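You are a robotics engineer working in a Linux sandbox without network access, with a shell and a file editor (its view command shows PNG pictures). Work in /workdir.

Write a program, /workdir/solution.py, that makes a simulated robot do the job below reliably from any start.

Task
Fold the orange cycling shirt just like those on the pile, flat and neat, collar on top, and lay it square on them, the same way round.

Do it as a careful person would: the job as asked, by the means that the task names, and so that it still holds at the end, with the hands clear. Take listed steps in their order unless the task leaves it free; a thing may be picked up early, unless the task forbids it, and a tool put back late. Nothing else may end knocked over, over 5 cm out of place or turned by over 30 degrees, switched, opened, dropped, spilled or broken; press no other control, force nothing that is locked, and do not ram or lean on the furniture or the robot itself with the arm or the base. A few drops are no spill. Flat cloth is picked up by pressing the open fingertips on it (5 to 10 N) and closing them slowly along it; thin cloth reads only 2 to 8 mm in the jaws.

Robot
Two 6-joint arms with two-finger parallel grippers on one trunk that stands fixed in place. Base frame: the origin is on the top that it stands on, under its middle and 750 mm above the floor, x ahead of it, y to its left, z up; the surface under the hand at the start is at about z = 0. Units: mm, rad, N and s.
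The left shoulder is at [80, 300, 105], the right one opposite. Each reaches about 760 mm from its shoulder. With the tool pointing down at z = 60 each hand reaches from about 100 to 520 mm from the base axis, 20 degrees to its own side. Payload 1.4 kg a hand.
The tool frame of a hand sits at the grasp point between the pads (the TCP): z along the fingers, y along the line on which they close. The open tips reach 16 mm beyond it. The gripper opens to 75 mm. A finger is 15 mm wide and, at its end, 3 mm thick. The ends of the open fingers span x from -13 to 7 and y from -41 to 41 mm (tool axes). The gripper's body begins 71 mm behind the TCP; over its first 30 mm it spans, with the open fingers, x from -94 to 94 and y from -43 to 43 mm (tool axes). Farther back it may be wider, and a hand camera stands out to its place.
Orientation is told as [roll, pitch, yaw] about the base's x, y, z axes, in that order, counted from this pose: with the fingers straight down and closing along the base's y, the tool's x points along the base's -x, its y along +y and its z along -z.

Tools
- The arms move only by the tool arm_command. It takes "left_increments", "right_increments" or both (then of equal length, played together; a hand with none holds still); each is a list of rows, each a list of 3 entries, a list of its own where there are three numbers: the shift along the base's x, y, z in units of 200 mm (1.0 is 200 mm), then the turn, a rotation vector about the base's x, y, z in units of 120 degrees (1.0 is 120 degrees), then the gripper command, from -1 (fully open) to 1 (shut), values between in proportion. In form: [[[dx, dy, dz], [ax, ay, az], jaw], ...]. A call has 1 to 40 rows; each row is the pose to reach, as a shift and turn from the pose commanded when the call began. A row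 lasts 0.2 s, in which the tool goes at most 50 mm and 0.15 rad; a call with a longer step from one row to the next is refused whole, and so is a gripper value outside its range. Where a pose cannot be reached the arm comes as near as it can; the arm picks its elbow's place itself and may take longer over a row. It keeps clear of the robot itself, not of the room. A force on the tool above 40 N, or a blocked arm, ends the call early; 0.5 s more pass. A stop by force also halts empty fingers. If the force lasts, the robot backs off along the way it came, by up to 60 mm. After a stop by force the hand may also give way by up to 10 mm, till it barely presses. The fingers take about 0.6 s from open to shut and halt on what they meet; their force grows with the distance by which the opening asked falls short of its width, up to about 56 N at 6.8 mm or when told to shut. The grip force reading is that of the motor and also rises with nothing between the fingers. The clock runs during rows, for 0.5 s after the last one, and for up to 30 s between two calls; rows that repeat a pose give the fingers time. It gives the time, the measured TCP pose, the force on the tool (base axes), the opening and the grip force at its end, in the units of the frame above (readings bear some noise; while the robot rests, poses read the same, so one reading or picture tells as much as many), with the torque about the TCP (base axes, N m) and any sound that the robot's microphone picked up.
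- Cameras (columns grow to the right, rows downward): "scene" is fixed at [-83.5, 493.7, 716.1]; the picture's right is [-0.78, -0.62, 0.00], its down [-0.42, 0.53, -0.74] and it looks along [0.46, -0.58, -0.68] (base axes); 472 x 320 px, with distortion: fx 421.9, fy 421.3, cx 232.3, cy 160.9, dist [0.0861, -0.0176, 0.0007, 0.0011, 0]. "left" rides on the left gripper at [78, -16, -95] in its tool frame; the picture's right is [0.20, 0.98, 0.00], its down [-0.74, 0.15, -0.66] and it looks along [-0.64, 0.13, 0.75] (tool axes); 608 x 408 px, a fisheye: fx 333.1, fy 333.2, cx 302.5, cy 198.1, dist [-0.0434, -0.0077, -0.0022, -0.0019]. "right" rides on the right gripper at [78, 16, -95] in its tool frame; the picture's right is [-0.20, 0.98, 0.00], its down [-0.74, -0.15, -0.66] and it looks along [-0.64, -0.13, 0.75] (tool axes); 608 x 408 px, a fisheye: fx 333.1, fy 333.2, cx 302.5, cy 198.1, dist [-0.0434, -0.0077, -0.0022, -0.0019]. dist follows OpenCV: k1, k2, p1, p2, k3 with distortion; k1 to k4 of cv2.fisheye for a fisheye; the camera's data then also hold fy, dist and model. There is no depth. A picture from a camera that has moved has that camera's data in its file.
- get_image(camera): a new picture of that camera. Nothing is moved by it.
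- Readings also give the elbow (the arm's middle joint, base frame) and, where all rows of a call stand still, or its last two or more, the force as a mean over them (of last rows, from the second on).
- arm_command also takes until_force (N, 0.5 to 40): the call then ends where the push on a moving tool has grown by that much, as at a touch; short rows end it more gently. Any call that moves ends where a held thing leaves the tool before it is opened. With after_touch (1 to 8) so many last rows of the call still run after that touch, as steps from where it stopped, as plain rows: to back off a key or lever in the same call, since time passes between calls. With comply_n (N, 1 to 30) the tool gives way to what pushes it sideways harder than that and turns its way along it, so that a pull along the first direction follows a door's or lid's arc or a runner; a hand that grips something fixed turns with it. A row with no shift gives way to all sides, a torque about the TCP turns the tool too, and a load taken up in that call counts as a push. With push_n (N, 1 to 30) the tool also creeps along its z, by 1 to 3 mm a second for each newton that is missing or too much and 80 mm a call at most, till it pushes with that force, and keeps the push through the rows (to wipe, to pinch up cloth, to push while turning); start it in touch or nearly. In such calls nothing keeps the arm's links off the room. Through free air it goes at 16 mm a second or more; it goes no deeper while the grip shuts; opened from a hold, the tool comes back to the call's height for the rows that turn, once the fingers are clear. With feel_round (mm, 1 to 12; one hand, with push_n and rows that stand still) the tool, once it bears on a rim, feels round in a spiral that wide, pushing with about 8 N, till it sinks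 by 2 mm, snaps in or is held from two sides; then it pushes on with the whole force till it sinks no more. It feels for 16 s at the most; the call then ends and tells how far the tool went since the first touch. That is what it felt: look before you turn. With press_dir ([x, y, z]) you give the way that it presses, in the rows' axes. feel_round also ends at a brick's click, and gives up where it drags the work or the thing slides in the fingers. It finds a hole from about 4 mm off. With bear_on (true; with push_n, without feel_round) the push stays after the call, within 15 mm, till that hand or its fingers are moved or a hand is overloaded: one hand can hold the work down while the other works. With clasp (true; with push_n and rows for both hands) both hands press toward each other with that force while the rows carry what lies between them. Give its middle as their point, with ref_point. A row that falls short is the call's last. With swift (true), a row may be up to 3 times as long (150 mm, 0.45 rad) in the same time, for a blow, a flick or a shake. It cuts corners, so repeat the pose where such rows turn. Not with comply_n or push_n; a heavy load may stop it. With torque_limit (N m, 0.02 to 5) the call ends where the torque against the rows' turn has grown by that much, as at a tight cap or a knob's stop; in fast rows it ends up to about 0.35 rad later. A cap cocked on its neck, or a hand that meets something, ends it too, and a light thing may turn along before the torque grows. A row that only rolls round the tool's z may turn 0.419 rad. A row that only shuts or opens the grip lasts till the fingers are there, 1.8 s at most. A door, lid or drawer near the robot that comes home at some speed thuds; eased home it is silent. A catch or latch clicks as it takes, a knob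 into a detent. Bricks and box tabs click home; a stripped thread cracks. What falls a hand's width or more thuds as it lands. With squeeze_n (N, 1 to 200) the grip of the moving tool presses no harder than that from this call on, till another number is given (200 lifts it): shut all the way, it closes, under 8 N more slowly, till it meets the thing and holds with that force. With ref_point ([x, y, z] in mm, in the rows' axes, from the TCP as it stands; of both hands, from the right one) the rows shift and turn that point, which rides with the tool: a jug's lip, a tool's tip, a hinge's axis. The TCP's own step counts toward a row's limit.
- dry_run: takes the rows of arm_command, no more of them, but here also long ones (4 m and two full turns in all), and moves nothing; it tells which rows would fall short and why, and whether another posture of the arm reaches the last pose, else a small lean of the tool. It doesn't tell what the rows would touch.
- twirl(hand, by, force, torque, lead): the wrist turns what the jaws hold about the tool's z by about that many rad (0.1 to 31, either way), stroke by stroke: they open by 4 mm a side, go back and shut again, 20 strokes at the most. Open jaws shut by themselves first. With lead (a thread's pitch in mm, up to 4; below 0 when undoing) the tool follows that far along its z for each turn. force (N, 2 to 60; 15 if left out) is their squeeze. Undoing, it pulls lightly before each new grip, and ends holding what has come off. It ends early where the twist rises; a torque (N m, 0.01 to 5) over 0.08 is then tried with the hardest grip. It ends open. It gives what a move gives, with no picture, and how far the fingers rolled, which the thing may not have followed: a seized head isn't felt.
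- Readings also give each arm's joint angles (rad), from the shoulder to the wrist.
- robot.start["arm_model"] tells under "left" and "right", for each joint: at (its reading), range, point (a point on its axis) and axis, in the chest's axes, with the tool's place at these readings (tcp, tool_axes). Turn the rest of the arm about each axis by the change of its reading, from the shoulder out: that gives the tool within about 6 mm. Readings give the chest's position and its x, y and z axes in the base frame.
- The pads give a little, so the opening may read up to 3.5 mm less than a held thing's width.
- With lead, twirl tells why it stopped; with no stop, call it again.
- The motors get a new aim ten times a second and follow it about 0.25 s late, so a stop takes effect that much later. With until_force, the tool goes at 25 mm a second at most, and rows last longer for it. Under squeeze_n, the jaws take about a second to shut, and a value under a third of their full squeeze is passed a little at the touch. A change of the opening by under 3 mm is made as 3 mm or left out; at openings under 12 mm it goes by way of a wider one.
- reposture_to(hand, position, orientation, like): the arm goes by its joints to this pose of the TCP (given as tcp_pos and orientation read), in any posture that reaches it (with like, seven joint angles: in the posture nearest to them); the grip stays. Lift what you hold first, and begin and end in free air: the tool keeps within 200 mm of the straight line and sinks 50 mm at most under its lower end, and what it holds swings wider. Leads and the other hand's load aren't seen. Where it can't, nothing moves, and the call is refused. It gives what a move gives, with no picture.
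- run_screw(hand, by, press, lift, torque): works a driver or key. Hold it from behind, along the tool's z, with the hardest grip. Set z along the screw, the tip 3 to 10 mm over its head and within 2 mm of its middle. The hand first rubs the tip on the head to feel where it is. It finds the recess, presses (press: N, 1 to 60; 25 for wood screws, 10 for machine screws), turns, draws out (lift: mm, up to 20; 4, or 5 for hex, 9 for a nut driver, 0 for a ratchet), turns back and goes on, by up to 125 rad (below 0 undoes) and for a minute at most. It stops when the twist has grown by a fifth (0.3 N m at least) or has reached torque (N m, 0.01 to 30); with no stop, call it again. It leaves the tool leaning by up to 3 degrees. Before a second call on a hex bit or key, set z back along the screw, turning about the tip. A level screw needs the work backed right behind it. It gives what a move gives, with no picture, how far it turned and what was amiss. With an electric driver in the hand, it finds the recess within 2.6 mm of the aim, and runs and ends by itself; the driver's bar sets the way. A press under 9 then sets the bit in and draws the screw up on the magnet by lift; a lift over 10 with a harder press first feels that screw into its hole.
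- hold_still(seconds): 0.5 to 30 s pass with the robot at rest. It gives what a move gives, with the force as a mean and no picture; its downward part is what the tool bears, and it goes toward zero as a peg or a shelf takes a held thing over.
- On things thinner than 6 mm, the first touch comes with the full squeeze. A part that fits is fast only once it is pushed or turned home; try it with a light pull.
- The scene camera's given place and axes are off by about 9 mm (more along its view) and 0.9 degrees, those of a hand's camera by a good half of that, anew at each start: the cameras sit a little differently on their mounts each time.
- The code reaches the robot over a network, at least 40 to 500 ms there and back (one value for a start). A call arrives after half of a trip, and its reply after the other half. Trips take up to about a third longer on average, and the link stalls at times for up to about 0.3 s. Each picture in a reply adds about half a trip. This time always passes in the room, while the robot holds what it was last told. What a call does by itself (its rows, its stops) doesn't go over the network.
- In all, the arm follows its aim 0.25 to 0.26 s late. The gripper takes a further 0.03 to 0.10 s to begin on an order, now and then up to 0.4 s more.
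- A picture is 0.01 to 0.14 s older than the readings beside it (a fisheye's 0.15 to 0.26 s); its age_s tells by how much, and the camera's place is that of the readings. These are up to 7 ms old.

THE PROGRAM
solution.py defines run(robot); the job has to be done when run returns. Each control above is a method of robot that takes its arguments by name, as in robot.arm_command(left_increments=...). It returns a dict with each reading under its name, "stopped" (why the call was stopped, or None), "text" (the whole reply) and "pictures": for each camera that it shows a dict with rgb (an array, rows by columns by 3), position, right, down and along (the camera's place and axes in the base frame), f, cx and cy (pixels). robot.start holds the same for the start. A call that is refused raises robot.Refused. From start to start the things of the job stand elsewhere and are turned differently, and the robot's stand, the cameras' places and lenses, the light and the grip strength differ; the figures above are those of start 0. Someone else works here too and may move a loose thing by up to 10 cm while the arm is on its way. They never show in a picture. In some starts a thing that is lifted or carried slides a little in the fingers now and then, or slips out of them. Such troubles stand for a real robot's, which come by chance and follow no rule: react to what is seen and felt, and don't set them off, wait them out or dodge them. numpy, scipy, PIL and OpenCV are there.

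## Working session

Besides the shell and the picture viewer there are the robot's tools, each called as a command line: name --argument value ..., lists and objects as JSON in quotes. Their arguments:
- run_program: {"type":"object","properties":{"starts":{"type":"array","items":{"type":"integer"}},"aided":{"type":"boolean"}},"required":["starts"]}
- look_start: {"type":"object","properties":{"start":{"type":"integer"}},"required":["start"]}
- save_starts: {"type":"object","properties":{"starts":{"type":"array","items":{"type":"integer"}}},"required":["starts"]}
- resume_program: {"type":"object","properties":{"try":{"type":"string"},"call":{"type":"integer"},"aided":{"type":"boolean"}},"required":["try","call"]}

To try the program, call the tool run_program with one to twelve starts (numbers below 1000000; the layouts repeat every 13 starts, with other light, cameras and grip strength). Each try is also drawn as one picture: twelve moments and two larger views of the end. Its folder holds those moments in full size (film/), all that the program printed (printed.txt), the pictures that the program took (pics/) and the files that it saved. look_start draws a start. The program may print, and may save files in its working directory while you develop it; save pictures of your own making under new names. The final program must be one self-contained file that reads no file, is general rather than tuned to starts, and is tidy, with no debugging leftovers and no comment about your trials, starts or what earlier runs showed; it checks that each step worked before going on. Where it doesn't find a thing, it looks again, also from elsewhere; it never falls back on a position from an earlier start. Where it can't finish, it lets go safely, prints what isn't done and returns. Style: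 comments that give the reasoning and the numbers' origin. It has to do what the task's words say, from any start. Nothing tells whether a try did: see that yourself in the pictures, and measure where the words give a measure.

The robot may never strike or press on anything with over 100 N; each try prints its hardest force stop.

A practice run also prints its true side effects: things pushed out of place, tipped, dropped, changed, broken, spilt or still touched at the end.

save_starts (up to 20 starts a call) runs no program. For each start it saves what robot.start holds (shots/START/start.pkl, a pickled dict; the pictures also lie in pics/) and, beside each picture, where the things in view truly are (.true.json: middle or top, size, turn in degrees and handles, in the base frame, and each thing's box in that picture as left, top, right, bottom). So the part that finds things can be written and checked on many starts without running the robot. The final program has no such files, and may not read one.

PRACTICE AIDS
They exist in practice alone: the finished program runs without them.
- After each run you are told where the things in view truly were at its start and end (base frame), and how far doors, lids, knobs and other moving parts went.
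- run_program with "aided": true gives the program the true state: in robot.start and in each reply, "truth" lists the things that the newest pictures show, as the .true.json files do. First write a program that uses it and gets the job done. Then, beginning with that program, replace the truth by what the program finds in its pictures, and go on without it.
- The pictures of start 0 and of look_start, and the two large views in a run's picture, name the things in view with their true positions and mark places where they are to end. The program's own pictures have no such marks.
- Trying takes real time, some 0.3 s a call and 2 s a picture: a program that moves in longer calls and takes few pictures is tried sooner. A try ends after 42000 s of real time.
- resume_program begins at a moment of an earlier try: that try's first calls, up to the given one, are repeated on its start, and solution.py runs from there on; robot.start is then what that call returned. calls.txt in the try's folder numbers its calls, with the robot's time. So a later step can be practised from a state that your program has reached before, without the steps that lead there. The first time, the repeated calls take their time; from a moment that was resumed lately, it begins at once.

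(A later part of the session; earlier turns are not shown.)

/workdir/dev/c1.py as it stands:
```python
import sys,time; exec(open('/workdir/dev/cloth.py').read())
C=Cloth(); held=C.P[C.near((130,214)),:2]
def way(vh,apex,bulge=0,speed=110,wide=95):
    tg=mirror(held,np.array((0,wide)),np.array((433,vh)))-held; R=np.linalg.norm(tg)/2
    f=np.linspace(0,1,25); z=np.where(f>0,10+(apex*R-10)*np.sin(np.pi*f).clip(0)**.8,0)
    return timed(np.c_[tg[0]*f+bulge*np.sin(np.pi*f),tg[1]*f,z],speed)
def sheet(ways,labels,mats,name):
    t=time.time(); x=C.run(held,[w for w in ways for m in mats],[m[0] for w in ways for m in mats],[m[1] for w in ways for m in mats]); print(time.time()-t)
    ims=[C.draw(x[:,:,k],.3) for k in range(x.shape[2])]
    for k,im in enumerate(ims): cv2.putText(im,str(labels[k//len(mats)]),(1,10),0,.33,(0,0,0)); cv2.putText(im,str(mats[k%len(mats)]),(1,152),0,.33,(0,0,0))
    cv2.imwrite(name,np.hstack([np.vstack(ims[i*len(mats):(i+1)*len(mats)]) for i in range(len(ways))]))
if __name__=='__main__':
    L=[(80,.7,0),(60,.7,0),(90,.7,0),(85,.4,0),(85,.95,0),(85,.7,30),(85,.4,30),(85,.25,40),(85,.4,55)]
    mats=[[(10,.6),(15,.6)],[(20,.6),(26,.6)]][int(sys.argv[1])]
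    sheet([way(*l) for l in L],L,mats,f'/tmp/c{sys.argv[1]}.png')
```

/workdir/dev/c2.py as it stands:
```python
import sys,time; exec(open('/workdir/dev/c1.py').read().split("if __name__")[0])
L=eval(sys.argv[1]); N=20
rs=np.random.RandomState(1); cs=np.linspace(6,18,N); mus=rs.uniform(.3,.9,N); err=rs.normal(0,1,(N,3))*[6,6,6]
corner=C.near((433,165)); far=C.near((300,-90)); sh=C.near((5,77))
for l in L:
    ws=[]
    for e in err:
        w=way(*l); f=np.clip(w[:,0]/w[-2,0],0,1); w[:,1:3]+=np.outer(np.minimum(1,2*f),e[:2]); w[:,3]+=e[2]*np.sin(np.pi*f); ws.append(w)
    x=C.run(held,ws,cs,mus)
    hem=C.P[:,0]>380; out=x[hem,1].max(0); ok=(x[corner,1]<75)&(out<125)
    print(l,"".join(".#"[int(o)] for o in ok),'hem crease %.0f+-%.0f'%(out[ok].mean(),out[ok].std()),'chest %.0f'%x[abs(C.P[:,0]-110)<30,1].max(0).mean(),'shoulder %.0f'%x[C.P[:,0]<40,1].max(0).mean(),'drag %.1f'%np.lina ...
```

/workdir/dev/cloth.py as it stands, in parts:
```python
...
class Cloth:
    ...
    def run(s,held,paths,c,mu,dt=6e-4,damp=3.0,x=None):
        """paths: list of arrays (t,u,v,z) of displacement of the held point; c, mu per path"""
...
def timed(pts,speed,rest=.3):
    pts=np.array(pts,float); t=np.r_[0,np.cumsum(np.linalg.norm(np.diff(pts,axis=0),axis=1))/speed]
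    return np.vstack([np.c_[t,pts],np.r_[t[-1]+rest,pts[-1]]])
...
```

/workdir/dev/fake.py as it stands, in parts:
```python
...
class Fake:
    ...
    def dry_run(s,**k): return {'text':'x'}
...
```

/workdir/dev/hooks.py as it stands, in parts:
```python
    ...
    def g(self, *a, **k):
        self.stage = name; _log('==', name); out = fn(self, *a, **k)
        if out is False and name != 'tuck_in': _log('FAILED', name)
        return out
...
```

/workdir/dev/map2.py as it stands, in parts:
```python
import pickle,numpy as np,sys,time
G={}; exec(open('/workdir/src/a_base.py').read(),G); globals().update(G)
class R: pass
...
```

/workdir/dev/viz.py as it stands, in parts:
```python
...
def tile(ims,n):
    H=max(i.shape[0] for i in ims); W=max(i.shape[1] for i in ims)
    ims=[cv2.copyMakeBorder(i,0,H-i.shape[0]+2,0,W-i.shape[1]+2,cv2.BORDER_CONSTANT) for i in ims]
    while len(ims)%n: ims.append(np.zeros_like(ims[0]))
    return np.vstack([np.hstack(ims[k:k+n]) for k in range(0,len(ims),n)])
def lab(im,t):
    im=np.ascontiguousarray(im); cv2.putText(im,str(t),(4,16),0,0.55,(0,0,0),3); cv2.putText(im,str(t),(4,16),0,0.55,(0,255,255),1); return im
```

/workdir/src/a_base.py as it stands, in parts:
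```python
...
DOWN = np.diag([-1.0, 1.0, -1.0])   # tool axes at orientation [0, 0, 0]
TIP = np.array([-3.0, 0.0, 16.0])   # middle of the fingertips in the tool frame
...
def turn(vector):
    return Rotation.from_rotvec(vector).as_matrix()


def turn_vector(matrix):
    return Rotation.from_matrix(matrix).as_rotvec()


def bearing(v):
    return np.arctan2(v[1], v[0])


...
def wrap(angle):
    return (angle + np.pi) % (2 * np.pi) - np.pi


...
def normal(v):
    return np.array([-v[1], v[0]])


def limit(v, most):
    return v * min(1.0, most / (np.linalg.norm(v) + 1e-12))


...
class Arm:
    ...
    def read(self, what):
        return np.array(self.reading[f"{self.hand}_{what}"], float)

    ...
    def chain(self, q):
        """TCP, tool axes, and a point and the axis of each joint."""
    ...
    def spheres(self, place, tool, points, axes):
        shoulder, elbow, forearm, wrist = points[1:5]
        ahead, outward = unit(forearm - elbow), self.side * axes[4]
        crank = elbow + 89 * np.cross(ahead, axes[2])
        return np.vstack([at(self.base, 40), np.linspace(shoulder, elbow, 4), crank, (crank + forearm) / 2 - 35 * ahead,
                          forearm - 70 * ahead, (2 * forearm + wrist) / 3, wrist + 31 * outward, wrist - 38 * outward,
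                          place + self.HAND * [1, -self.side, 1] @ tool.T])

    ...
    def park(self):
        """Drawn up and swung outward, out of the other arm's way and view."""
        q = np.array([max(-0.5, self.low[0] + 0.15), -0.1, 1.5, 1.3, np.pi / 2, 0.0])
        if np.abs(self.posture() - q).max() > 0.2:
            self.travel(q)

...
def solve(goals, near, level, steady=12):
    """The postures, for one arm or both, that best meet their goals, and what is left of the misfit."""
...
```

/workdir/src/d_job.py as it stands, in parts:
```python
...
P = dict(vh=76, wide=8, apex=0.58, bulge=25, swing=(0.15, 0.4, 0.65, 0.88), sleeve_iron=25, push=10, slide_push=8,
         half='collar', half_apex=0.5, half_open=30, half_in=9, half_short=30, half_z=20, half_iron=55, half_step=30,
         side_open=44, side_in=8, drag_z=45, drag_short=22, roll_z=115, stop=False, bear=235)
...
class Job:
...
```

```bash
cd /workdir; wc -l dev/cloth.py dev/c1.py dev/c2.py; cat dev/cloth.py; ls runs | cut -c1-3 | uniq | tr '\n' ' '
```

```text
  56 dev/cloth.py
  15 dev/c1.py
  11 dev/c2.py
  82 total
"""A rough single-sheet cloth model, to compare ways of turning a side flap."""
import numpy as np, cv2, scipy.sparse as sp
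CUT=np.array([(0,0),(-2,23),(-8,42),(-17,53),(-5,66),(28,147),(62,210),(94,260),(187,203),(170,165),(433,165)],float)
H=11.0
class Cloth:
    def __init__(s):
        poly=np.vstack([CUT[::-1],CUT[1:]*[1,-1]]).astype(np.float32)
        us=433-H*np.arange(42)[::-1]; vs=165+H*np.arange(-24,10)
        idx={}; P=[]
        for i,u in enumerate(us):
            for j,v in enumerate(vs):
                if cv2.pointPolygonTest(poly,(float(u),float(v)),True)>-3: idx[i,j]=len(P); P.append((u,v,0))
        s.P=np.array(P); s.idx=idx; n=len(P)
        E=[];K=[]
        for (i,j),a in idx.items():
            for d,k in(((1,0),1),((0,1),1),((1,1),.25),((1,-1),.25)):
                b=idx.get((i+d[0],j+d[1]))
                if b is not None: E.append((a,b));K.append(k)
        E=np.array(E); s.K=np.array(K,np.float32); m=len(E)
        s.D=sp.csr_matrix((np.r_[np.ones(m),-np.ones(m)],(np.r_[np.arange(m),np.arange(m)],np.r_[E[:,1],E[:,0]])),shape=(m,n)).astype(np.float32)
        s.Dt=s.D.T.tocsr(); s.L0=np.linalg.norm(s.D@s.P,axis=1).astype(np.float32)
        rows=[];r=0;I=[];J=[];V=[]
        for (i,j),a in idx.items():
            for st,w in(([(-1,0),(0,0),(1,0)],[1,-2,1]),([(0,-1),(0,0),(0,1)],[1,-2,1]),([(0,0),(1,0),(0,1),(1,1)],np.array([1,-1,-1,1])*2**.5)):
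                b=[idx.get((i+x,j+y)) for x,y in st]
                if None not in b: I+=[r]*len(b);J+=b;V+=list(w);r+=1
        B=sp.csr_matrix((V,(I,J)),shape=(r,n)); s.B=(B.T@B/H**4).tocsr().astype(np.float32)
        s.Q=np.array([[a,idx[i+1,j],idx[i+1,j+1],idx[i,j+1]] for (i,j),a in idx.items() if all(k in idx for k in((i+1,j),(i+1,j+1),(i,j+1)))])
    def near(s,uv): return int(np.argmin(np.linalg.norm(s.P[:,:2]-uv,axis=1)))
    def run(s,held,paths,c,mu,dt=6e-4,damp=3.0,x=None):
        """paths: list of arrays (t,u,v,z) of displacement of the held point; c, mu per path"""
        nb=len(paths); n=len(s.P); g=9810.
        x=np.repeat(s.P[:,:,None],nb,2).astype(np.float32) if x is None else x.copy(); v=np.zeros_like(x); h=s.near(held); x0=x[h].copy()
        T=max(p[-1,0] for p in paths); ts=np.arange(0,T+.6,dt)
        tr=np.array([[np.interp(ts,p[:,0],p[:,k]) for p in paths] for k in(1,2,3)],np.float32); ends=np.array([p[-1,0] for p in paths])
        kb=(g*np.array(c)**3).astype(np.float32); mu=np.array(mu,np.float32); ks=(.42/dt**2*s.K)[:,None]; L0=s.L0[:,None]
        for i,t in enumerate(ts):
            y=(x+v*(dt*.25)).reshape(n,-1)
            d=(s.D@y).reshape(-1,3,nb); l=np.sqrt((d*d).sum(1)); f=d*(ks*(1-L0/l))[:,None]
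            a=-(s.Dt@f.reshape(len(l),-1)).reshape(n,3,nb)-(s.B@(x+v*.0012).reshape(n,-1)).reshape(n,3,nb)*kb
            a[:,2]-=g; v+=dt*a; v*=1-damp*dt
            N=np.maximum(0,-(x[:,2]/dt+v[:,2])); v[:,2]+=N
            sp_=np.sqrt(v[:,0]**2+v[:,1]**2)+1e-6; v[:,:2]*=np.maximum(0,1-mu*N/sp_)[:,None]
            on=t<ends; v[h]=np.where(on,(x0+tr[:,:,i]-x[h])/dt,v[h]); x+=dt*v
        return x
    def draw(s,x,sc=.4):
        im=np.full((int(520*sc),int(400*sc),3),235,np.uint8); q=x[s.Q]; nz=np.cross(q[:,2]-q[:,0],q[:,3]-q[:,1]); nz=nz[:,2]/np.linalg.norm(nz,axis=1)
        for k in np.argsort(q[:,:,2].mean(1)+s.P[s.Q[:,0],1]*.2):
            col=np.array((40,120,240) if nz[k]>0 else (200,120,40))*(.45+.55*abs(nz[k]))
            cv2.fillConvexPoly(im,np.int32((q[k][:,[1,0]]+[130,50])*sc),col.tolist())
        return im
def timed(pts,speed,rest=.3):
    pts=np.array(pts,float); t=np.r_[0,np.cumsum(np.linalg.norm(np.diff(pts,axis=0),axis=1))/speed]
    return np.vstack([np.c_[t,pts],np.r_[t[-1]+rest,pts[-1]]])
def mirror(p,a,b):
    d=np.subtract(b,a)/np.linalg.norm(np.subtract(b,a)); return 2*(a+d*((np.asarray(p)-a)@d))-p
002 003 004 005 006 007 008 009 010 011 012 013 
```

```bash
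cd /workdir; cat dev/c2.py; cat > dev/c3.py <<'E'
import sys; sys.path.insert(0,'/workdir/dev')
import cloth as C, numpy as np, cv2
exec(open('/workdir/dev/viz.py').read())
C.CUT=np.array([(0,0),(-2,23),(-8,42),(-17,53),(-5,66),(5,90),(433,90)],float)
c=C.Cloth(); print(len(c.P))
def path(apex,speed,short=30,zend=18):
    sh=np.array([.1,.28,.5,.7,.88,1]); L=433-short
    pts=[(0,0,0),(0,0,24)]+[(L*f,0,10+(zend-10)*f+(apex*216-(10+zend)/2)*np.sin(np.pi*f)**.8 if f<1 else zend) for f in sh]
    return C.timed(pts,speed)
paths=[];cs=[];names=[]
for cc in (14,20,28):
  for apex,speed in ((.35,200),(.55,200),(.75,200),(.92,200),(.35,550),(.55,550),(.75,550),(.92,550)):
    paths.append(path(apex,speed)); cs.append(cc); names.append(f'c{cc} a{apex} v{speed}')
x=c.run((4,0),paths,cs,[float(sys.argv[1])]*len(cs))
ims=[]
for k,nm in enumerate(names):
    q=x[:,:,k][c.Q]; nz=np.cross(q[:,2]-q[:,0],q[:,3]-q[:,1]); nz=nz[:,2]/np.linalg.norm(nz,axis=1)
    im=np.full((190,170,3),235,np.uint8)
    for j in np.argsort(q[:,:,2].mean(1)-c.P[c.Q[:,0],0]*.05):
        col=np.array((40,120,240) if nz[j]>0 else (200,120,40))*(.45+.55*abs(nz[j]))
        cv2.fillConvexPoly(im,np.int32((q[j][:,[1,0]]+[140,-170])*.6),col.tolist())
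    ims.append(lab(im,nm))
cv2.imwrite('/workdir/dev/m%s.png'%sys.argv[2],tile(ims,8))
E
(OMP_NUM_THREADS=1 python3 dev/c3.py 0.5 a &  OMP_NUM_THREADS=1 python3 dev/c3.py 1.0 b; wait); python3 -c "
import cv2,numpy as np
cv2.imwrite('/workdir/dev/m.png',np.vstack([cv2.imread('/workdir/dev/ma.png'),cv2.imread('/workdir/dev/mb.png')]))"
```

```text
import sys,time; exec(open('/workdir/dev/c1.py').read().split("if __name__")[0])
L=eval(sys.argv[1]); N=20
rs=np.random.RandomState(1); cs=np.linspace(6,18,N); mus=rs.uniform(.3,.9,N); err=rs.normal(0,1,(N,3))*[6,6,6]
corner=C.near((433,165)); far=C.near((300,-90)); sh=C.near((5,77))
for l in L:
    ws=[]
    for e in err:
        w=way(*l); f=np.clip(w[:,0]/w[-2,0],0,1); w[:,1:3]+=np.outer(np.minimum(1,2*f),e[:2]); w[:,3]+=e[2]*np.sin(np.pi*f); ws.append(w)
    x=C.run(held,ws,cs,mus)
    hem=C.P[:,0]>380; out=x[hem,1].max(0); ok=(x[corner,1]<75)&(out<125)
    print(l,"".join(".#"[int(o)] for o in ok),'hem crease %.0f+-%.0f'%(out[ok].mean(),out[ok].std()),'chest %.0f'%x[abs(C.P[:,0]-110)<30,1].max(0).mean(),'shoulder %.0f'%x[C.P[:,0]<40,1].max(0).mean(),'drag %.1f'%np.linalg.norm(x[far,:2]-C.P[far,:2,None],axis=0).mean(),'neck %.1f'%np.linalg.norm(x[sh,:2]-C.P[sh,:2,None],axis=0).mean(),flush=True)
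690
690/workdir/dev/cloth.py:43: RuntimeWarning: overflow encountered in square
  sp_=np.sqrt(v[:,0]**2+v[:,1]**2)+1e-6; v[:,:2]*=np.maximum(0,1-mu*N/sp_)[:,None]
/workdir/dev/cloth.py:43: RuntimeWarning: overflow encountered in add
  sp_=np.sqrt(v[:,0]**2+v[:,1]**2)+1e-6; v[:,:2]*=np.maximum(0,1-mu*N/sp_)[:,None]
/workdir/dev/cloth.py:39: RuntimeWarning: overflow encountered in multiply
  d=(s.D@y).reshape(-1,3,nb); l=np.sqrt((d*d).sum(1)); f=d*(ks*(1-L0/l))[:,None]
numpy/_core/_methods.py:51: RuntimeWarning: overflow encountered in reduce
  return umr_sum(a, axis, dtype, out, keepdims, initial, where)
/workdir/dev/cloth.py:43: RuntimeWarning: overflow encountered in square
  sp_=np.sqrt(v[:,0]**2+v[:,1]**2)+1e-6; v[:,:2]*=np.maximum(0,1-mu*N/sp_)[:,None]
/workdir/dev/cloth.py:43: RuntimeWarning: overflow encountered in add
  sp_=np.sqrt(v[:,0]**2+v[:,1]**2)+1e-6; v[:,:2]*=np.maximum(0,1-mu*N/sp_)[:,None]
/workdir/dev/cloth.py:39: RuntimeWarning: overflow encountered in multiply
  d=(s.D@y).reshape(-1,3,nb); l=np.sqrt((d*d).sum(1)); f=d*(ks*(1-L0/l))[:,None]
numpy/_core/_methods.py:51: RuntimeWarning: overflow encountered in reduce
  return umr_sum(a, axis, dtype, out, keepdims, initial, where)
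/workdir/dev/cloth.py:40: RuntimeWarning: overflow encountered in subtract
  a=-(s.Dt@f.reshape(len(l),-1)).reshape(n,3,nb)-(s.B@(x+v*.0012).reshape(n,-1)).reshape(n,3,nb)*kb
/workdir/dev/cloth.py:40: RuntimeWarning: invalid value encountered in subtract
  a=-(s.Dt@f.reshape(len(l),-1)).reshape(n,3,nb)-(s.B@(x+v*.0012).reshape(n,-1)).reshape(n,3,nb)*kb
/workdir/dev/cloth.py:40: RuntimeWarning: overflow encountered in subtract
  a=-(s.Dt@f.reshape(len(l),-1)).reshape(n,3,nb)-(s.B@(x+v*.0012).reshape(n,-1)).reshape(n,3,nb)*kb
/workdir/dev/cloth.py:40: RuntimeWarning: invalid value encountered in subtract
  a=-(s.Dt@f.reshape(len(l),-1)).reshape(n,3,nb)-(s.B@(x+v*.0012).reshape(n,-1)).reshape(n,3,nb)*kb
/workdir/dev/c3.py:21: RuntimeWarning: invalid value encountered in cast
  cv2.fillConvexPoly(im,np.int32((q[j][:,[1,0]]+[140,-170])*.6),col.tolist())
/workdir/dev/c3.py:21: RuntimeWarning: invalid value encountered in cast
  cv2.fillConvexPoly(im,np.int32((q[j][:,[1,0]]+[140,-170])*.6),col.tolist())
```

View /workdir/dev/m.png

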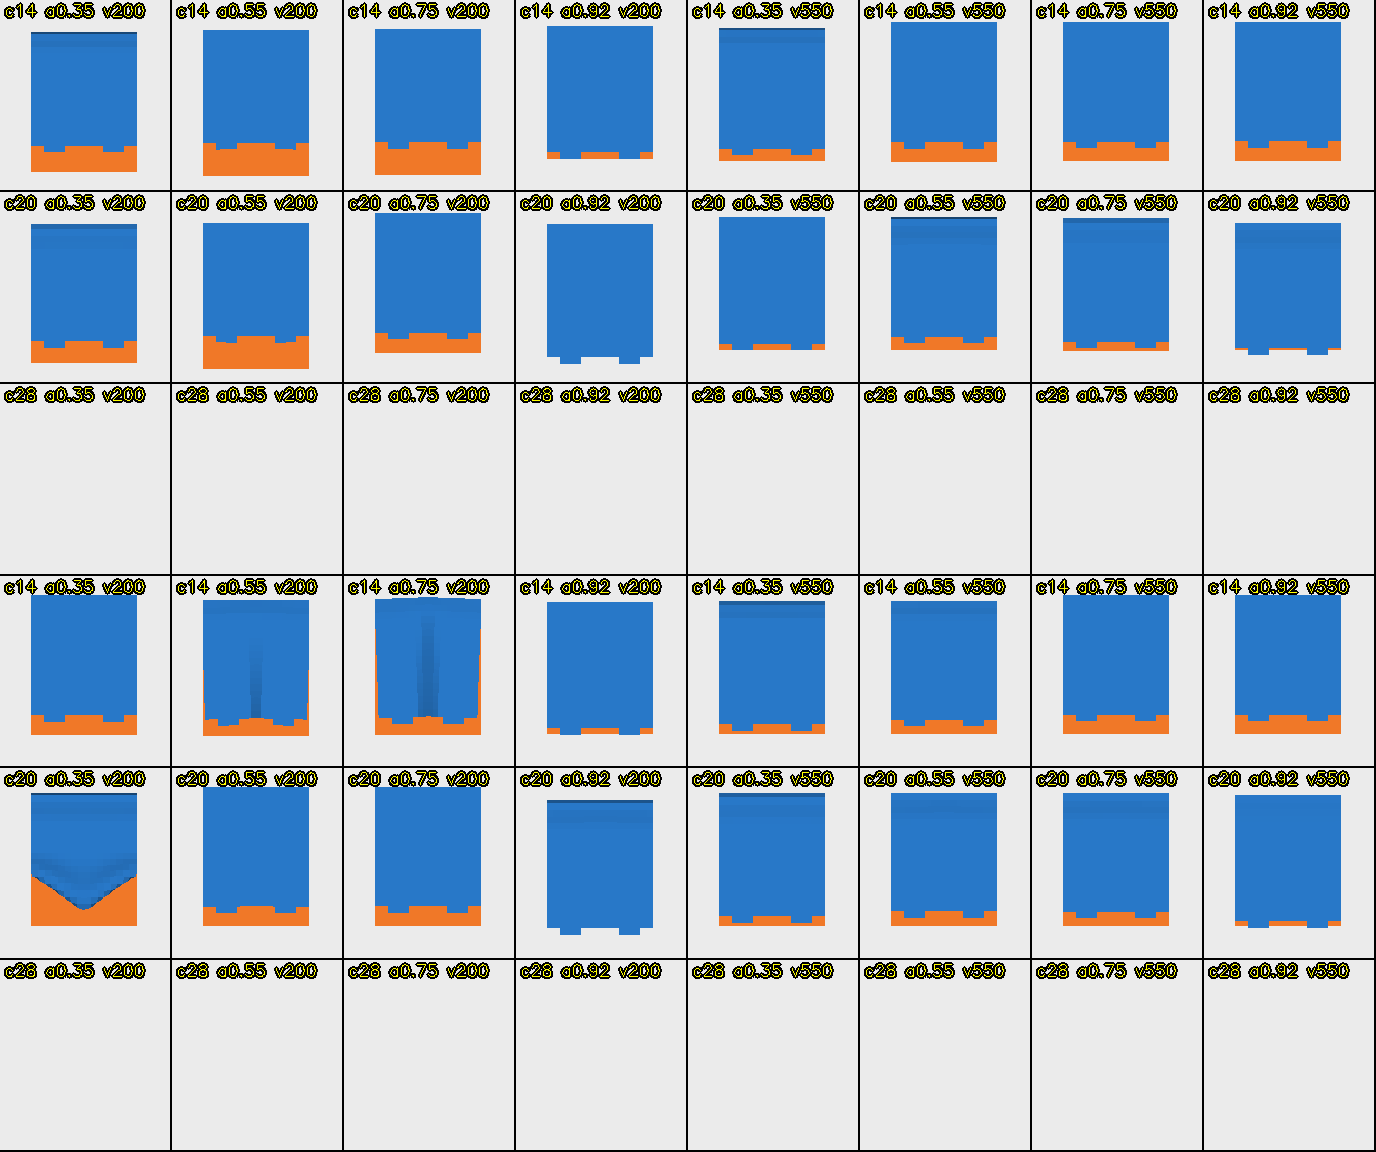

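```bash
cd /workdir; ls -lt dev | head -60; for r in 002 003 004 005 006 007 008 009 010 011; do echo $r $(ls -d runs/${r}_* | wc -l) $(ls runs/${r}_start*/ | grep -E "pkl|npy|json" | sort -u | tr '\n' ' '); done; grep -n "rail" old/*/*.py | cut -c1-220 | head
```

```text
total 8508
-rw-r--r-- 1 agent agent  151078 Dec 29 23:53 m.png
-rw-r--r-- 1 agent agent   71568 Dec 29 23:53 ma.png
-rw-r--r-- 1 agent agent   79618 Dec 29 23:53 mb.png
-rw-r--r-- 1 agent agent    1265 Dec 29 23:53 c3.py
-rw-r--r-- 1 agent agent     761 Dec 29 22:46 var.py
-rw-r--r-- 1 agent agent    5523 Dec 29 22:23 fake.py
-rw-r--r-- 1 agent agent    5771 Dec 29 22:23 hooks.py
-rw-r--r-- 1 agent agent     913 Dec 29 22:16 c2.py
-rw-r--r-- 1 agent agent    3804 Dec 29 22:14 cloth.py
-rw-r--r-- 1 agent agent    1162 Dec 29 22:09 c1.py
-rw-r--r-- 1 agent agent 2343056 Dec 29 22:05 m3.png
-rw-r--r-- 1 agent agent 2645429 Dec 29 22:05 m2.png
-rw-r--r-- 1 agent agent 2942040 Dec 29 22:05 m1.png
-rw-r--r-- 1 agent agent     475 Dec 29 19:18 map3.py
-rw-r--r-- 1 agent agent    1258 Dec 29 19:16 map2.py
-rw-r--r-- 1 agent agent    1308 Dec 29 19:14 clr3.py
-rw-r--r-- 1 agent agent    3203 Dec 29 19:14 clr2.py
-rw-r--r-- 1 agent agent    4452 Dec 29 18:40 x11.py
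-rwxr-xr-x 1 agent agent     332 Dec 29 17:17 fk.sh
-rw-r--r-- 1 agent agent     664 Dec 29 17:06 clrfit2.py
-rw-r--r-- 1 agent agent    2464 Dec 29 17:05 clrfit.py
-rw-r--r-- 1 agent agent     689 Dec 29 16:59 clr.py
-rw-r--r-- 1 agent agent    2560 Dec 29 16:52 e5.py
-rw-r--r-- 1 agent agent    5493 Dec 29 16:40 e4.py
-rw-r--r-- 1 agent agent     664 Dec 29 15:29 search.py
-rw-r--r-- 1 agent agent     991 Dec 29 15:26 map.py
-rw-r--r-- 1 agent agent     694 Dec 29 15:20 mont.py
-rw-r--r-- 1 agent agent    1597 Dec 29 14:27 viz.py
-rw-r--r-- 1 agent agent   10471 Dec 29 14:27 lib.py
-rw-r--r-- 1 agent agent    1349 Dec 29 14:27 tpile.py
-rw-r--r-- 1 agent agent    1088 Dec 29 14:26 tcal.py
-rw-r--r-- 1 agent agent    2385 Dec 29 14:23 cal3.py
-rw-r--r-- 1 agent agent  297779 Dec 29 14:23 caldata.pkl
-rw-r--r-- 1 agent agent    1927 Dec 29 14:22 cal2.py
-rw-r--r-- 1 agent agent    2595 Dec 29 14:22 cal.py
-rw-r--r-- 1 agent agent     369 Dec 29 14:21 t.py
-rw-r--r-- 1 agent agent    2271 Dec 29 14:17 e3.py
-rw-r--r-- 1 agent agent     737 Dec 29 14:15 show.py
-rw-r--r-- 1 agent agent    1901 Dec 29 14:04 e2.py
-rw-r--r-- 1 agent agent     881 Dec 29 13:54 e1.py
-rw-r--r-- 1 agent agent     414 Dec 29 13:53 reach.py
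-rw-r--r-- 1 agent agent     574 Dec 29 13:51 summ.py
002 1
003 1
004 6
005 6 views.pkl
006 12 views.pkl
007 12 moves.pkl views.pkl
008 6 clear.pkl moves.pkl
009 6 clear.pkl moves.pkl
010 12 moves.pkl views.pkl
011 9 clear.pkl moves.pkl
old/src10/a_base.py:185:        camera, rails = place + tool @ self.camera, [place + tool @ [-3, y, -84] for y in (-85, 85)]
old/src10/a_base.py:187:        # 8 mm; and the camera and the gripper's rail stay 35 mm over what the fingertips touch.
old/src10/a_base.py:190:        crowding += [max(36 - np.hypot(*r[:2]), 75 - self.reach(r[:2]), floor - r[2]) for r in rails]
old/src10/d_job.py:350:        # The soft wrist trails its aim; making up for that at the end brings the load to its goal.
old/src12/a_base.py:197:        camera, rails = place + tool @ self.camera, [place + tool @ [-3, y, -84] for y in (-85, 85)]
old/src12/a_base.py:199:        # 8 mm; and the camera and the gripper's rail stay 35 mm over what the fingertips touch.
old/src12/a_base.py:202:        crowding += [max(36 - np.hypot(*r[:2]), 75 - self.reach(r[:2]), floor - r[2]) for r in rails]
old/src12/d_job.py:388:        # The soft wrist trails its aim; making up for that at the end brings the load to its goal.
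old/src7/a_base.py:155:        and the gripper's rail clear of the arm's base, the mast, `floor` and the other hand, whose
old/src7/a_base.py:163:            rails = [p + tool @ [0, y, -100.0] for y in (-85, 85)]
```

```bash
cd /workdir; for s in 8 0 3; do echo "--- $s"; grep -E "stopped in|SHORT" runs/013_start$s/log.txt | awk 'NR<=8' | sed 's/the force on the tool passed its limit//; s/(the readings are from after the stop)//; s/; the commanded pose is now the measured one//' | cut -c1-250; done; sed -n 1,40p dev/e4.py | cut -c1-220
```

```text
--- 8
 t=85.2 l n=3 tip [80. 42. 78.] err [ 1.  0. 21.] lean 16 hd 28 F [ 0.8 -0.1  0.1] gap 22.0 q [1.4 0.4 1.6 1.4 1.5 0.3]   SHORT  row 2 (row 2: the arm would meet the robot's body; short by 6.0 mm and 0.017 rad)
 t=85.2 r n=3 tip [ 102. -103.   82.] err [ 2.  0. 23.] lean 75 hd 20 F [-0.8  1.2  1. ] gap 22.0 q [ 0.2 -0.1  2.9  0.8  0.3  1.1]   SHORT  row 2 (row 2: the arm would meet the robot's body; short by 6.0 mm and 0.017 rad)
 t=87.2 l n=2 tip [73. 41. 46.] err [-0. -0. 13.] lean 23 hd 18 F [-0.2 -0.8  0.7] gap 22.0 q [1.5 0.5 1.6 1.5 1.6 0.2]  stopped in row 2 (right hand): the arm was blocked (forearm on something outside) 
 t=87.2 r n=2 tip [103. -99.  77.] err [10.  2. 39.] lean 78 hd 24 F [ 0.5 -1.4 -0.1] gap 22.0 q [0.3 0.2 2.8 0.8 0.3 0.9]  stopped in row 2 (right hand): the arm was blocked (forearm on something outside) 
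 t=88.5 l n=5 tip [73. 44. 30.] err [-1.  3. 28.] lean 27 hd 16 F [ 0.1 -2.3 -1. ] gap 22.0 q [1.5 0.6 1.5 1.5 1.6 0.2]  stopped in row 4 (right hand): the arm was blocked (forearm on something outside) SHORT  row 3 (row 3: the arm would meet the rob
 t=88.5 r n=5 tip [103. -99.  78.] err [11.  2. 66.] lean 78 hd 24 F [-0.4  0.7  1. ] gap 22.0 q [0.3 0.2 2.8 0.8 0.3 0.9]  stopped in row 4 (right hand): the arm was blocked (forearm on something outside) SHORT  row 3 (row 3: the arm would meet the 
 t=89.7 l n=17 tip [78. 27. 11.] err [-4.  9.  9.] lean 21 hd 21 F [-0.4 -0.7  0.1] gap 22.0 q [1.5 0.6 1.6 1.3 1.6 0.3]   SHORT  row 2 (row 2: the arm would meet the robot's body; short by 8.0 mm and 0.035 rad)
 t=89.7 r n=17 tip [ 100. -100.   73.] err [20.  8. 22.] lean 77 hd 24 F [-2.1  3.3 12.9] gap 22.3 q [0.2 0.2 2.8 0.8 0.3 0.9]   SHORT  row 2 (row 2: the arm would meet the robot's body; short by 8.0 mm and 0.035 rad)
--- 0
 t=127.7 l n=3 tip [97. 84. 26.] err [-0. -1. 26.] lean 15 hd -10 F [ 0.1 -1.   0.9] gap 30.0 q [ 1.4 -0.3  2.4  0.8  1.5 -0.4]   SHORT  row 1 (row 1: the arm would meet the robot's body; short by 5.0 mm and 0.0 rad)
 t=127.7 r n=3 tip [ 83. -49.  31.] err [ 1.  3. 27.] lean 37 hd 172 F [0.1 0.2 1.4] gap 30.0 q [ 1.5 -0.5  2.6  0.4  1.6  0.1]   SHORT  row 1 (row 1: the arm would meet the robot's body; short by 5.0 mm and 0.0 rad)
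 t=129.1 l n=18 tip [ 94. 101.  30.] err [-0. -4. 17.] lean 12 hd -10 F [-0.1  2.4 -1.5] gap 30.0 q [ 1.4 -0.3  2.4  0.9  1.5 -0.4]   SHORT  row 3 (row 3: the arm would meet the robot's body; short by 8.0 mm and 0.035 rad)
 t=129.1 r n=18 tip [ 81. -80.  20.] err [ 3. 19. 23.] lean 30 hd 172 F [-0.9  0.  -1.5] gap 30.0 q [ 1.5 -0.5  2.6  0.5  1.6  0.1]   SHORT  row 3 (row 3: the arm would meet the robot's body; short by 8.0 mm and 0.035 rad)
 t=131.8 l n=2 tip [98. 77. 36.] err [ 1. -8. 22.] lean 16 hd -10 F [ 0.7 -0.9  1.9] gap 0.0 q [ 1.4 -0.3  2.3  0.8  1.5 -0.4]   SHORT  row 2 (row 2: the arm would meet the robot's body; short by 7.0 mm and 0.0 rad)
 t=131.8 r n=2 tip [ 83. -35.  39.] err [ 0. 16. 24.] lean 42 hd 172 F [-0.8  0.8  1.3] gap 0.0 q [ 1.5 -0.5  2.6  0.3  1.6  0.1]   SHORT  row 2 (row 2: the arm would meet the robot's body; short by 7.0 mm and 0.0 rad)
 t=139.2 r n=6 tip [ 322. -100.  446.] err [-4. 18.  2.] lean 53 hd -108 F [-1.2 -0.8 -5.2] gap 0.0 q [ 0.9 -0.1  0.8  1.5  1.8 -1.8] sw  SHORT  row 5 (row 5: joint 4 at its end (1 is at the shoulder); short by 13.0 mm and 0.052 rad)
 t=152.2 l n=17 tip [100.  91.  13.] err [ 1. -5. 11.] lean 6 hd -6 F [ 0.2 -1.9  0.3] gap 29.9 q [ 1.4 -0.1  2.3  0.8  1.5 -0.3]   SHORT  row 3 (row 3: the arm would meet the robot's body; short by 5.0 mm and 0.035 rad)
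--- 3
 t=84.2 l n=1 tip [91. 64. 42.] err [ 3. -2.  7.] lean 56 hd 154 F [ 0.9 -0.2  0. ] gap 30.0 q [ 0.6 -0.3  2.9  0.3  0.6  1.9]  stopped in row 1 (left hand):  at 40 N  
 t=84.2 r n=1 tip [102. -70.  42.] err [ 1. -3.  8.] lean 10 hd -176 F [ 0.7 -0.6 -0.7] gap 30.0 q [ 1.4 -0.1  2.2  0.9  1.5 -0.2]  stopped in row 1 (left hand):  at 40 N  
 t=85.8 l n=3 tip [91. 60. 36.] err [ 4. -5. 30.] lean 53 hd 155 F [-1.4  1.7  5.3] gap 29.7 q [ 0.7 -0.4  2.9  0.3  0.7  2. ]  stopped in row 3 (left hand):  at 59 N  
 t=85.8 r n=3 tip [103. -64.  13.] err [ 2.  1. 13.] lean 10 hd -176 F [-0.9 -1.  -1. ] gap 30.0 q [ 1.4 -0.1  2.3  0.8  1.5 -0.2]  stopped in row 3 (left hand):  at 59 N  
 t=93.7 l n=4 tip [85. 64. 38.] err [-3. -1.  7.] lean 54 hd 154 F [-1.9  1.8  3.4] gap 14.7 q [ 0.7 -0.4  2.9  0.4  0.7  2. ]  stopped in row 2 (left hand):  at 57 N  
 t=93.7 r n=4 tip [102. -64.  18.] err [  0.   2. -10.] lean 10 hd -176 F [-0.6  0.   0. ] gap 30.0 q [ 1.4 -0.1  2.3  0.8  1.5 -0.2]  stopped in row 2 (left hand):  at 57 N  
 t=112.2 l n=3 tip [81. 54. 34.] err [11. -4. 28.] lean 52 hd 152 F [-2.7  1.5  4.4] gap 29.4 q [ 0.8 -0.3  2.9  0.3  0.7  2. ]  stopped in row 3 (left hand):  at 66 N  
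 t=112.2 r n=3 tip [ 94. -74.  17.] err [-1.  1. 17.] lean 10 hd -176 F [ 0.4 -0.2 -0.4] gap 30.0 q [ 1.4 -0.1  2.3  0.8  1.5 -0.2]  stopped in row 3 (left hand):  at 66 N  

def _pose_rows(arm, qs, opening):
    rows=[]
    for q in qs:
        place, tool = arm.chain(q - arm.offsets)[:2]
        rows.append([((place - arm.aim[0]) / 200).tolist(), (turn_vector(tool @ arm.aim[1].T) / np.radians(120)).tolist(), float(1-2*opening/75)])
    return rows
def _ik(arm, tip, R, q):
    for _ in range(30):
        place, tool, points, axes = arm.chain(q); p=place+tool@TIP
        J = np.vstack([np.cross(axes, p - points).T, 200 * axes.T])
        e = np.r_[tip - p, 200 * turn_vector(R @ tool.T)]
        if np.abs(e).max()<.05: return q
        q = np.clip(q + limit(np.linalg.solve(J.T @ J + 30 * np.eye(6), J.T @ e),.4), arm.low-[0,0,.4,0,0,0], arm.high)
    return None
def clearance(robot, seed):
    job=Job(robot); rng=np.random.default_rng(seed); out=[]
    tries=0
    while len(out)<330 and tries<6000:
        tries+=1
        c=np.array([rng.uniform(170,540), rng.uniform(-230,250), rng.choice([10,10,50,rng.uniform(20,290)])])
        phi=np.radians(rng.uniform(-30,55)); u=at(toward(phi),0); v=at(toward(phi+np.pi/2),0)
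        seps=np.r_[330,np.arange(280,59,-6)]
        ways={}; along=rng.random()<.6; base=rng.uniform(-.1,.55)
        for arm,s in zip(job.arms,(1,-1)):
            best=None
            lean=-s*v*(base+rng.normal()*.15)+u*rng.uniform(-.25,.5)
            hd=phi+(0 if along else np.pi/2)+rng.normal()*.15
            for flip in rng.permutation([0,np.pi]):
                R=turn([lean[1],-lean[0],0]).T@turn([0,0,hd+flip-np.pi/2])@DOWN
                if (R[:2,2]@lean[:2])<0: R=turn([lean[1],-lean[0],0])@turn([0,0,hd+flip-np.pi/2])@DOWN
                tip=c+s*v*seps[0]/2
                az=bearing(tip[:2]-arm.base); way=arm.axes[0,2]
                q=np.clip(np.r_[az*way,arm.q0[1:5],way*wrap(az+np.pi/2-hd-flip)],arm.low,arm.high); qs=[]
                for d in seps:
                    q=_ik(arm,c+s*v*d/2,R,q)
                    if q is None: break
                    qs.append(q)
                if len(qs)>=26: best=qs; break
            if best is None: break
```

View /workdir/runs/013_start8/film.png

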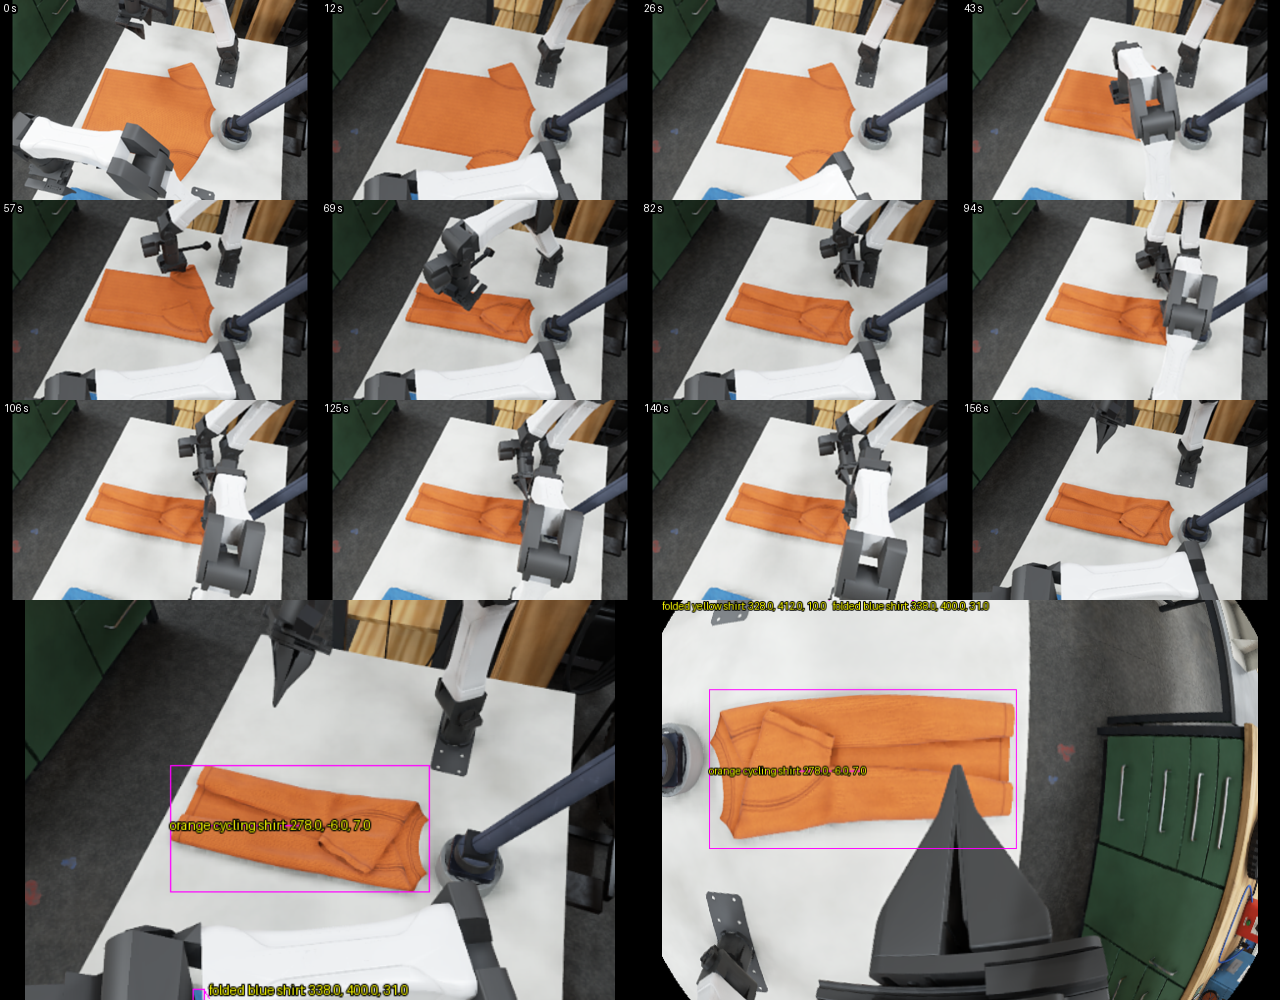

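```bash
cd /workdir; sed -n 40,70p dev/e4.py | cut -c1-240; cat > dev/e6.py <<'E'
import pickle,re
exec_src=None
def _pose_rows(arm, qs, opening):
    rows=[]
    for q in qs:
        place, tool = arm.chain(q - arm.offsets)[:2]
        rows.append([((place - arm.aim[0]) / 200).tolist(), (turn_vector(tool @ arm.aim[1].T) / np.radians(120)).tolist(), float(1-2*opening/75)])
    return rows
def _ik(arm, tip, R, q):
    for _ in range(30):
        place, tool, points, axes = arm.chain(q); p=place+tool@TIP
        J = np.vstack([np.cross(axes, p - points).T, 200 * axes.T])
        e = np.r_[tip - p, 200 * turn_vector(R @ tool.T)]
        if np.abs(e).max()<.05: return q
        q = np.clip(q + limit(np.linalg.solve(J.T @ J + 30 * np.eye(6), J.T @ e),.4), arm.low, arm.high)
    return None
def run(robot):
    job=Job(robot); rng=np.random.default_rng(int(abs(robot.start['pictures']['scene']['position'][0])*10)); out=[]
    for arm in job.arms: arm.park()
    arm=job.arms[int(rng.random()<.5)]
    tries=0
    while len(out)<160 and tries<3000:
        tries+=1
        arm=job.arms[len(out)%2]
        y=rng.uniform(-70,70); z=rng.choice([0,0,50,110]); hd=rng.normal()*.25+(0 if rng.random()<.75 else np.pi/2); lean=rng.normal(size=2)*[.1,.2]
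        flip=rng.choice([0,np.pi])
        R=turn([lean[1],-lean[0],0])@turn([0,0,hd+flip-np.pi/2])@DOWN
        az=bearing(np.array([200,y])-arm.base); way=arm.axes[0,2]
        q=np.clip(np.r_[az*way,arm.q0[1:5],way*wrap(az+np.pi/2-hd-flip)],arm.low,arm.high); qs=[]
        for x in np.r_[220,np.arange(190,19,-5)]:
            q=_ik(arm,np.array([x,y,z]),R,q)
            if q is None: break
            qs.append(q)
        if len(qs)<24: continue
        op=rng.choice([0,30])
        try: t=robot.dry_run(**{arm.hand+'_increments':_pose_rows(arm,qs,op)})['text']
        except robot.Refused as e: t='REF '+str(e)
        out.append(dict(hand=arm.hand,qs=qs,op=op,text=t,y=y,z=z,hd=hd+flip,lean=lean))
    pickle.dump(out,open('mast.pkl','wb')); print(len(out),tries)
E
cat src/a_base.py src/b_see.py src/c_pile.py src/d_job.py dev/e6.py > solution.py
```

```text
            if best is None: break
            ways[arm]=best
        if len(ways)<2: continue
        n=min(map(len,ways.values())); op=float(rng.choice([0,45]))
        try: t=robot.dry_run(**{a.hand+'_increments':_pose_rows(a,w[:n],op) for a,w in ways.items()})['text']
        except Exception as e: t='EXC '+str(e)
        out.append(dict(q=[np.array(w[:n]) for w in ways.values()],text=t,op=op,along=along,c=c,phi=phi))
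        if len(out)%30==0: _pickle.dump((out,robot.start['arm_model'],robot.start['chest position']),open('clear.pkl','wb'))
    print(len(out),tries)

def push_test(robot,key):
    job=Job(robot); job.survey(); arm=job.alone(job.arms[0])
    def state(tag):
        view=arm.look(job.pile.frame.origin+170*RING)
        tr=robot.get_image(camera='left')['truth']
        p=find_pile(view,42)
        _log('STATE',tag,[(t['name'][7:11],t['centre'],t['yaw']-90) for t in tr if 'folded' in t['name']], p and (np.round(p.frame.origin),round(np.degrees(p.frame.angle),1)))
        if p: job.pile=p
        _save(_top(view, job.pile.frame, 42, (-160, 160), (-150, 150), 1), 'final')
    def top_slide(goal,N):
        f=job.pile.frame; sw=wrap(goal.angle-f.angle)
        qs,cost=arm.plan([(at(f.origin+(goal.origin-f.origin)*s,42),f.angle+sw*s,(0,0)) for s in np.linspace(0,1,6)],6)
        arm.travel(arm.shifted(qs[0],[0,0,70]),74)
        move({arm:[arm.shifted(qs[0],[0,0,-3],True)]},16,touching=True)
        move({arm:[arm.pressed(q,N) for q in qs[:1]+qs]},14,touching=True)
        move({arm:[arm.shifted(qs[-1],[0,0,70])]},20)
        job.pile.frame=goal
    def side_push(goal,side,lean,shift=0,z=9):
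        f=job.pile.frame; sw=wrap(goal.angle-f.angle); way=[]
        for s,extra in [(0,25)]+[(s,0) for s in np.linspace(0,1,6)]:
            g=Frame(f.origin+(goal.origin-f.origin)*s,f.angle+sw*s)
```

run_program --starts '[0,3]' --aided true

```text
start 0: the program ran to its end; ended at 36 s after 162 calls; force stops 0; side effects: none; picture: runs/014_start0/film.png
truly, at the start (base frame, mm): orange cycling shirt middle [280.0, -11.0, 2.0], its own corners (two of the hem, then the upper outer ends) [[526.0, 133.0, 2.0], [495.0, -199.0, 2.0], [143.0, -252.0, 3.0], [189.0, 251.0, 3.0]], the middle of its top edge [78.0, 8.0, 2.0], 100% lying open; folded blue shirt middle [341.0, 448.0, 31.0], turned 63.0 degrees; folded yellow shirt middle [337.0, 455.0, 10.0], turned 60.0 degrees
truly, at the end (base frame, mm): orange cycling shirt middle [280.0, -11.0, 2.0], its own corners (two of the hem, then the upper outer ends) [[526.0, 133.0, 2.0], [495.0, -199.0, 2.0], [143.0, -252.0, 3.0], [189.0, 251.0, 3.0]], the middle of its top edge [78.0, 8.0, 2.0], 100% lying open; folded blue shirt middle [341.0, 448.0, 31.0], turned 63.0 degrees; folded yellow shirt middle [337.0, 455.0, 10.0], turned 60.0 degrees
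160 305

start 3: the program ran to its end; ended at 50 s after 162 calls; force stops 0; side effects: none; picture: runs/014_start3/film.png
truly, at the start (base frame, mm): orange cycling shirt middle [297.0, 11.0, 2.0], its own corners (two of the hem, then the upper outer ends) [[521.0, 187.0, 2.0], [535.0, -146.0, 2.0], [193.0, -246.0, 3.0], [172.0, 258.0, 3.0]], the middle of its top edge [94.0, 2.0, 2.0], 100% lying open; folded blue shirt middle [295.0, 458.0, 31.0], turned 63.0 degrees; folded yellow shirt middle [292.0, 465.0, 10.0], turned 60.0 degrees
truly, at the end (base frame, mm): orange cycling shirt middle [297.0, 11.0, 2.0], its own corners (two of the hem, then the upper outer ends) [[521.0, 187.0, 2.0], [535.0, -146.0, 2.0], [193.0, -246.0, 3.0], [172.0, 258.0, 3.0]], the middle of its top edge [94.0, 2.0, 2.0], 100% lying open; folded blue shirt middle [295.0, 458.0, 31.0], turned 63.0 degrees; folded yellow shirt middle [292.0, 465.0, 10.0], turned 60.0 degrees
160 330
```

```bash
cd /workdir; cat > dev/mast.py <<'E'
import pickle,re,numpy as np
G={}; exec(open('/workdir/src/a_base.py').read(),G)
class R: start=pickle.load(open('/workdir/shots/0/start.pkl','rb'))
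A={h:G['Arm'](R,h) for h in('left','right')}
D=sum([pickle.load(open(f'/workdir/runs/014_start{s}/mast.pkl','rb')) for s in (0,3)],[])
print(D[0]['text'][:400]); print(D[1]['text'][:400])
rows=[]
for d in D:
    m=re.search(r'rows? (\d+)',d['text']); body='body' in d['text']
    if not m or not body: continue
    i=int(m.group(1))-1
    if i<2: continue
    a=A[d['hand']]; q=d['qs'][i]; sp=a.spheres(*a.chain(q)); g=np.hypot(*sp[:,:2].T)-a.RADII
    tip,T=a.tip(q)
    rows.append((g.min(),g.argmin(),tip[0],d['y'],d['z'],np.degrees(d['hd']),d['op'],T[0,0],d['hand'][0],sp[g.argmin(),2]))
print(len(rows),len(D))
import collections
by=collections.defaultdict(list)
for r in rows: by[r[1]].append(r)
for k,v in sorted(by.items()): g=np.array([r[0] for r in v]); print(k,len(v),np.round(np.percentile(g,[0,25,50,75,100])),'z',np.round(np.percentile([r[9] for r in v],[0,50,100])),'tipx',np.round(np.percentile([r[2] for r in v],[0,50,100])))
for r in sorted(rows,key=lambda r:-r[2])[:12]: print([round(float(x),1) if not isinstance(x,str) else x for x in r])
print(collections.Counter(re.sub(r'[\d.]+','#',d['text'])[:90] for d in D).most_common(8))
E
python3 dev/mast.py
```

```text
left hand would fall short: row 33, 34, 35, 36 (row 33: the arm would meet the robot's body; short by 7.0 mm and 0.0 rad; no clear posture reaches the last pose from here; it does with the tool turned by [-0.332, 0.401, 0.035] rad about the base axes)
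right hand would fall short: row 30, 31, 32, 33, 34, 35, 36 (row 30: the arm would meet the robot's body; short by 5.0 mm and 0.0 rad; no clear posture reaches the last pose from here)
277 320
6 33 [-10.  23.  33.  49.  66.] z [318. 338. 364.] tipx [ 20.  85. 145.]
7 28 [-19.  22.  38.  48.  64.] z [277. 314. 365.] tipx [ 35.  73. 115.]
8 23 [-12.   7.  16.  37.  54.] z [221. 342. 347.] tipx [ 25.  65. 155.]
9 10 [-11.  -1.  15.  41.  63.] z [208. 283. 317.] tipx [ 40.  60. 110.]
11 4 [-1. -0. 13. 30. 47.] z [113. 208. 238.] tipx [ 55.  75. 125.]
12 102 [-7. 29. 40. 49. 62.] z [ 94. 124. 243.] tipx [ 35.  95. 130.]
14 48 [-3.  9. 12. 22. 67.] z [109. 136. 243.] tipx [ 40.  85. 125.]
15 23 [13. 24. 32. 48. 60.] z [118. 164. 242.] tipx [20. 60. 90.]
17 6 [40. 51. 57. 65. 76.] z [-0. 25. 50.] tipx [35. 48. 55.]
[54.1, 8.0, 155.0, 57.7, 0.0, -25.7, 30.0, 0.4, 'l', 221.0]
[48.2, 6.0, 145.1, 24.6, 0.0, 303.6, 0.0, 0.8, 'l', 328.4]
[33.4, 6.0, 130.1, 8.5, 0.0, -18.5, 0.0, 0.3, 'l', 333.6]
[38.7, 12.0, 130.0, 20.6, 0.0, -22.0, 30.0, 0.4, 'l', 106.8]
[12.7, 14.0, 125.0, 14.4, 0.0, 92.6, 30.0, -1.0, 'r', 119.5]
[21.2, 14.0, 125.0, 32.2, 0.0, 86.9, 0.0, -1.0, 'l', 108.8]
[46.9, 11.0, 125.0, -37.3, 0.0, 248.1, 0.0, 0.9, 'r', 112.8]
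[37.0, 8.0, 120.1, -36.3, 0.0, 188.8, 30.0, 0.2, 'r', 232.5]
[33.5, 12.0, 120.0, -25.2, 0.0, 193.2, 0.0, 0.2, 'r', 108.0]
[1.8, 14.0, 120.0, -33.3, 50.0, 87.2, 0.0, -1.0, 'r', 157.3]
[19.1, 14.0, 120.0, 9.7, 0.0, 104.1, 0.0, -1.0, 'r', 121.9]
[42.6, 12.0, 120.0, 58.1, 0.0, -8.2, 0.0, 0.1, 'l', 108.5]
[('left hand would fall short: row #, #, #, #, #, #, #, #, #, #, #, #, #, #, #, #, #, #, #, #', 27), ('right hand would fall short: row #, #, #, #, #, #, #, #, #, #, #, #, #, #, #, #, #, #, #, ', 20), ('left hand would fall short: row #, #, #, #, #, #, #, #, #, #, #, #, #, #, #, # (row #: the', 16), ('every row is in reach', 16), ('right hand would fall short: row #, #, #, #, #, #, #, #, #, #, #, #, #, # (row #: the arm ', 15), ('right hand would fall short: row #, #, #, #, #, #, #, #, #, #, #, #, #, #, #, #, #, # (row', 15), ('right hand would fall short: row #, #, #, #, #, #, #, #, #, #, #, #, #, #, #, # (row #: th', 14), ('right hand would fall short: row #, #, #, #, #, #, #, #, #, #, #, #, #, #, #, #, # (row #:', 11)]
```

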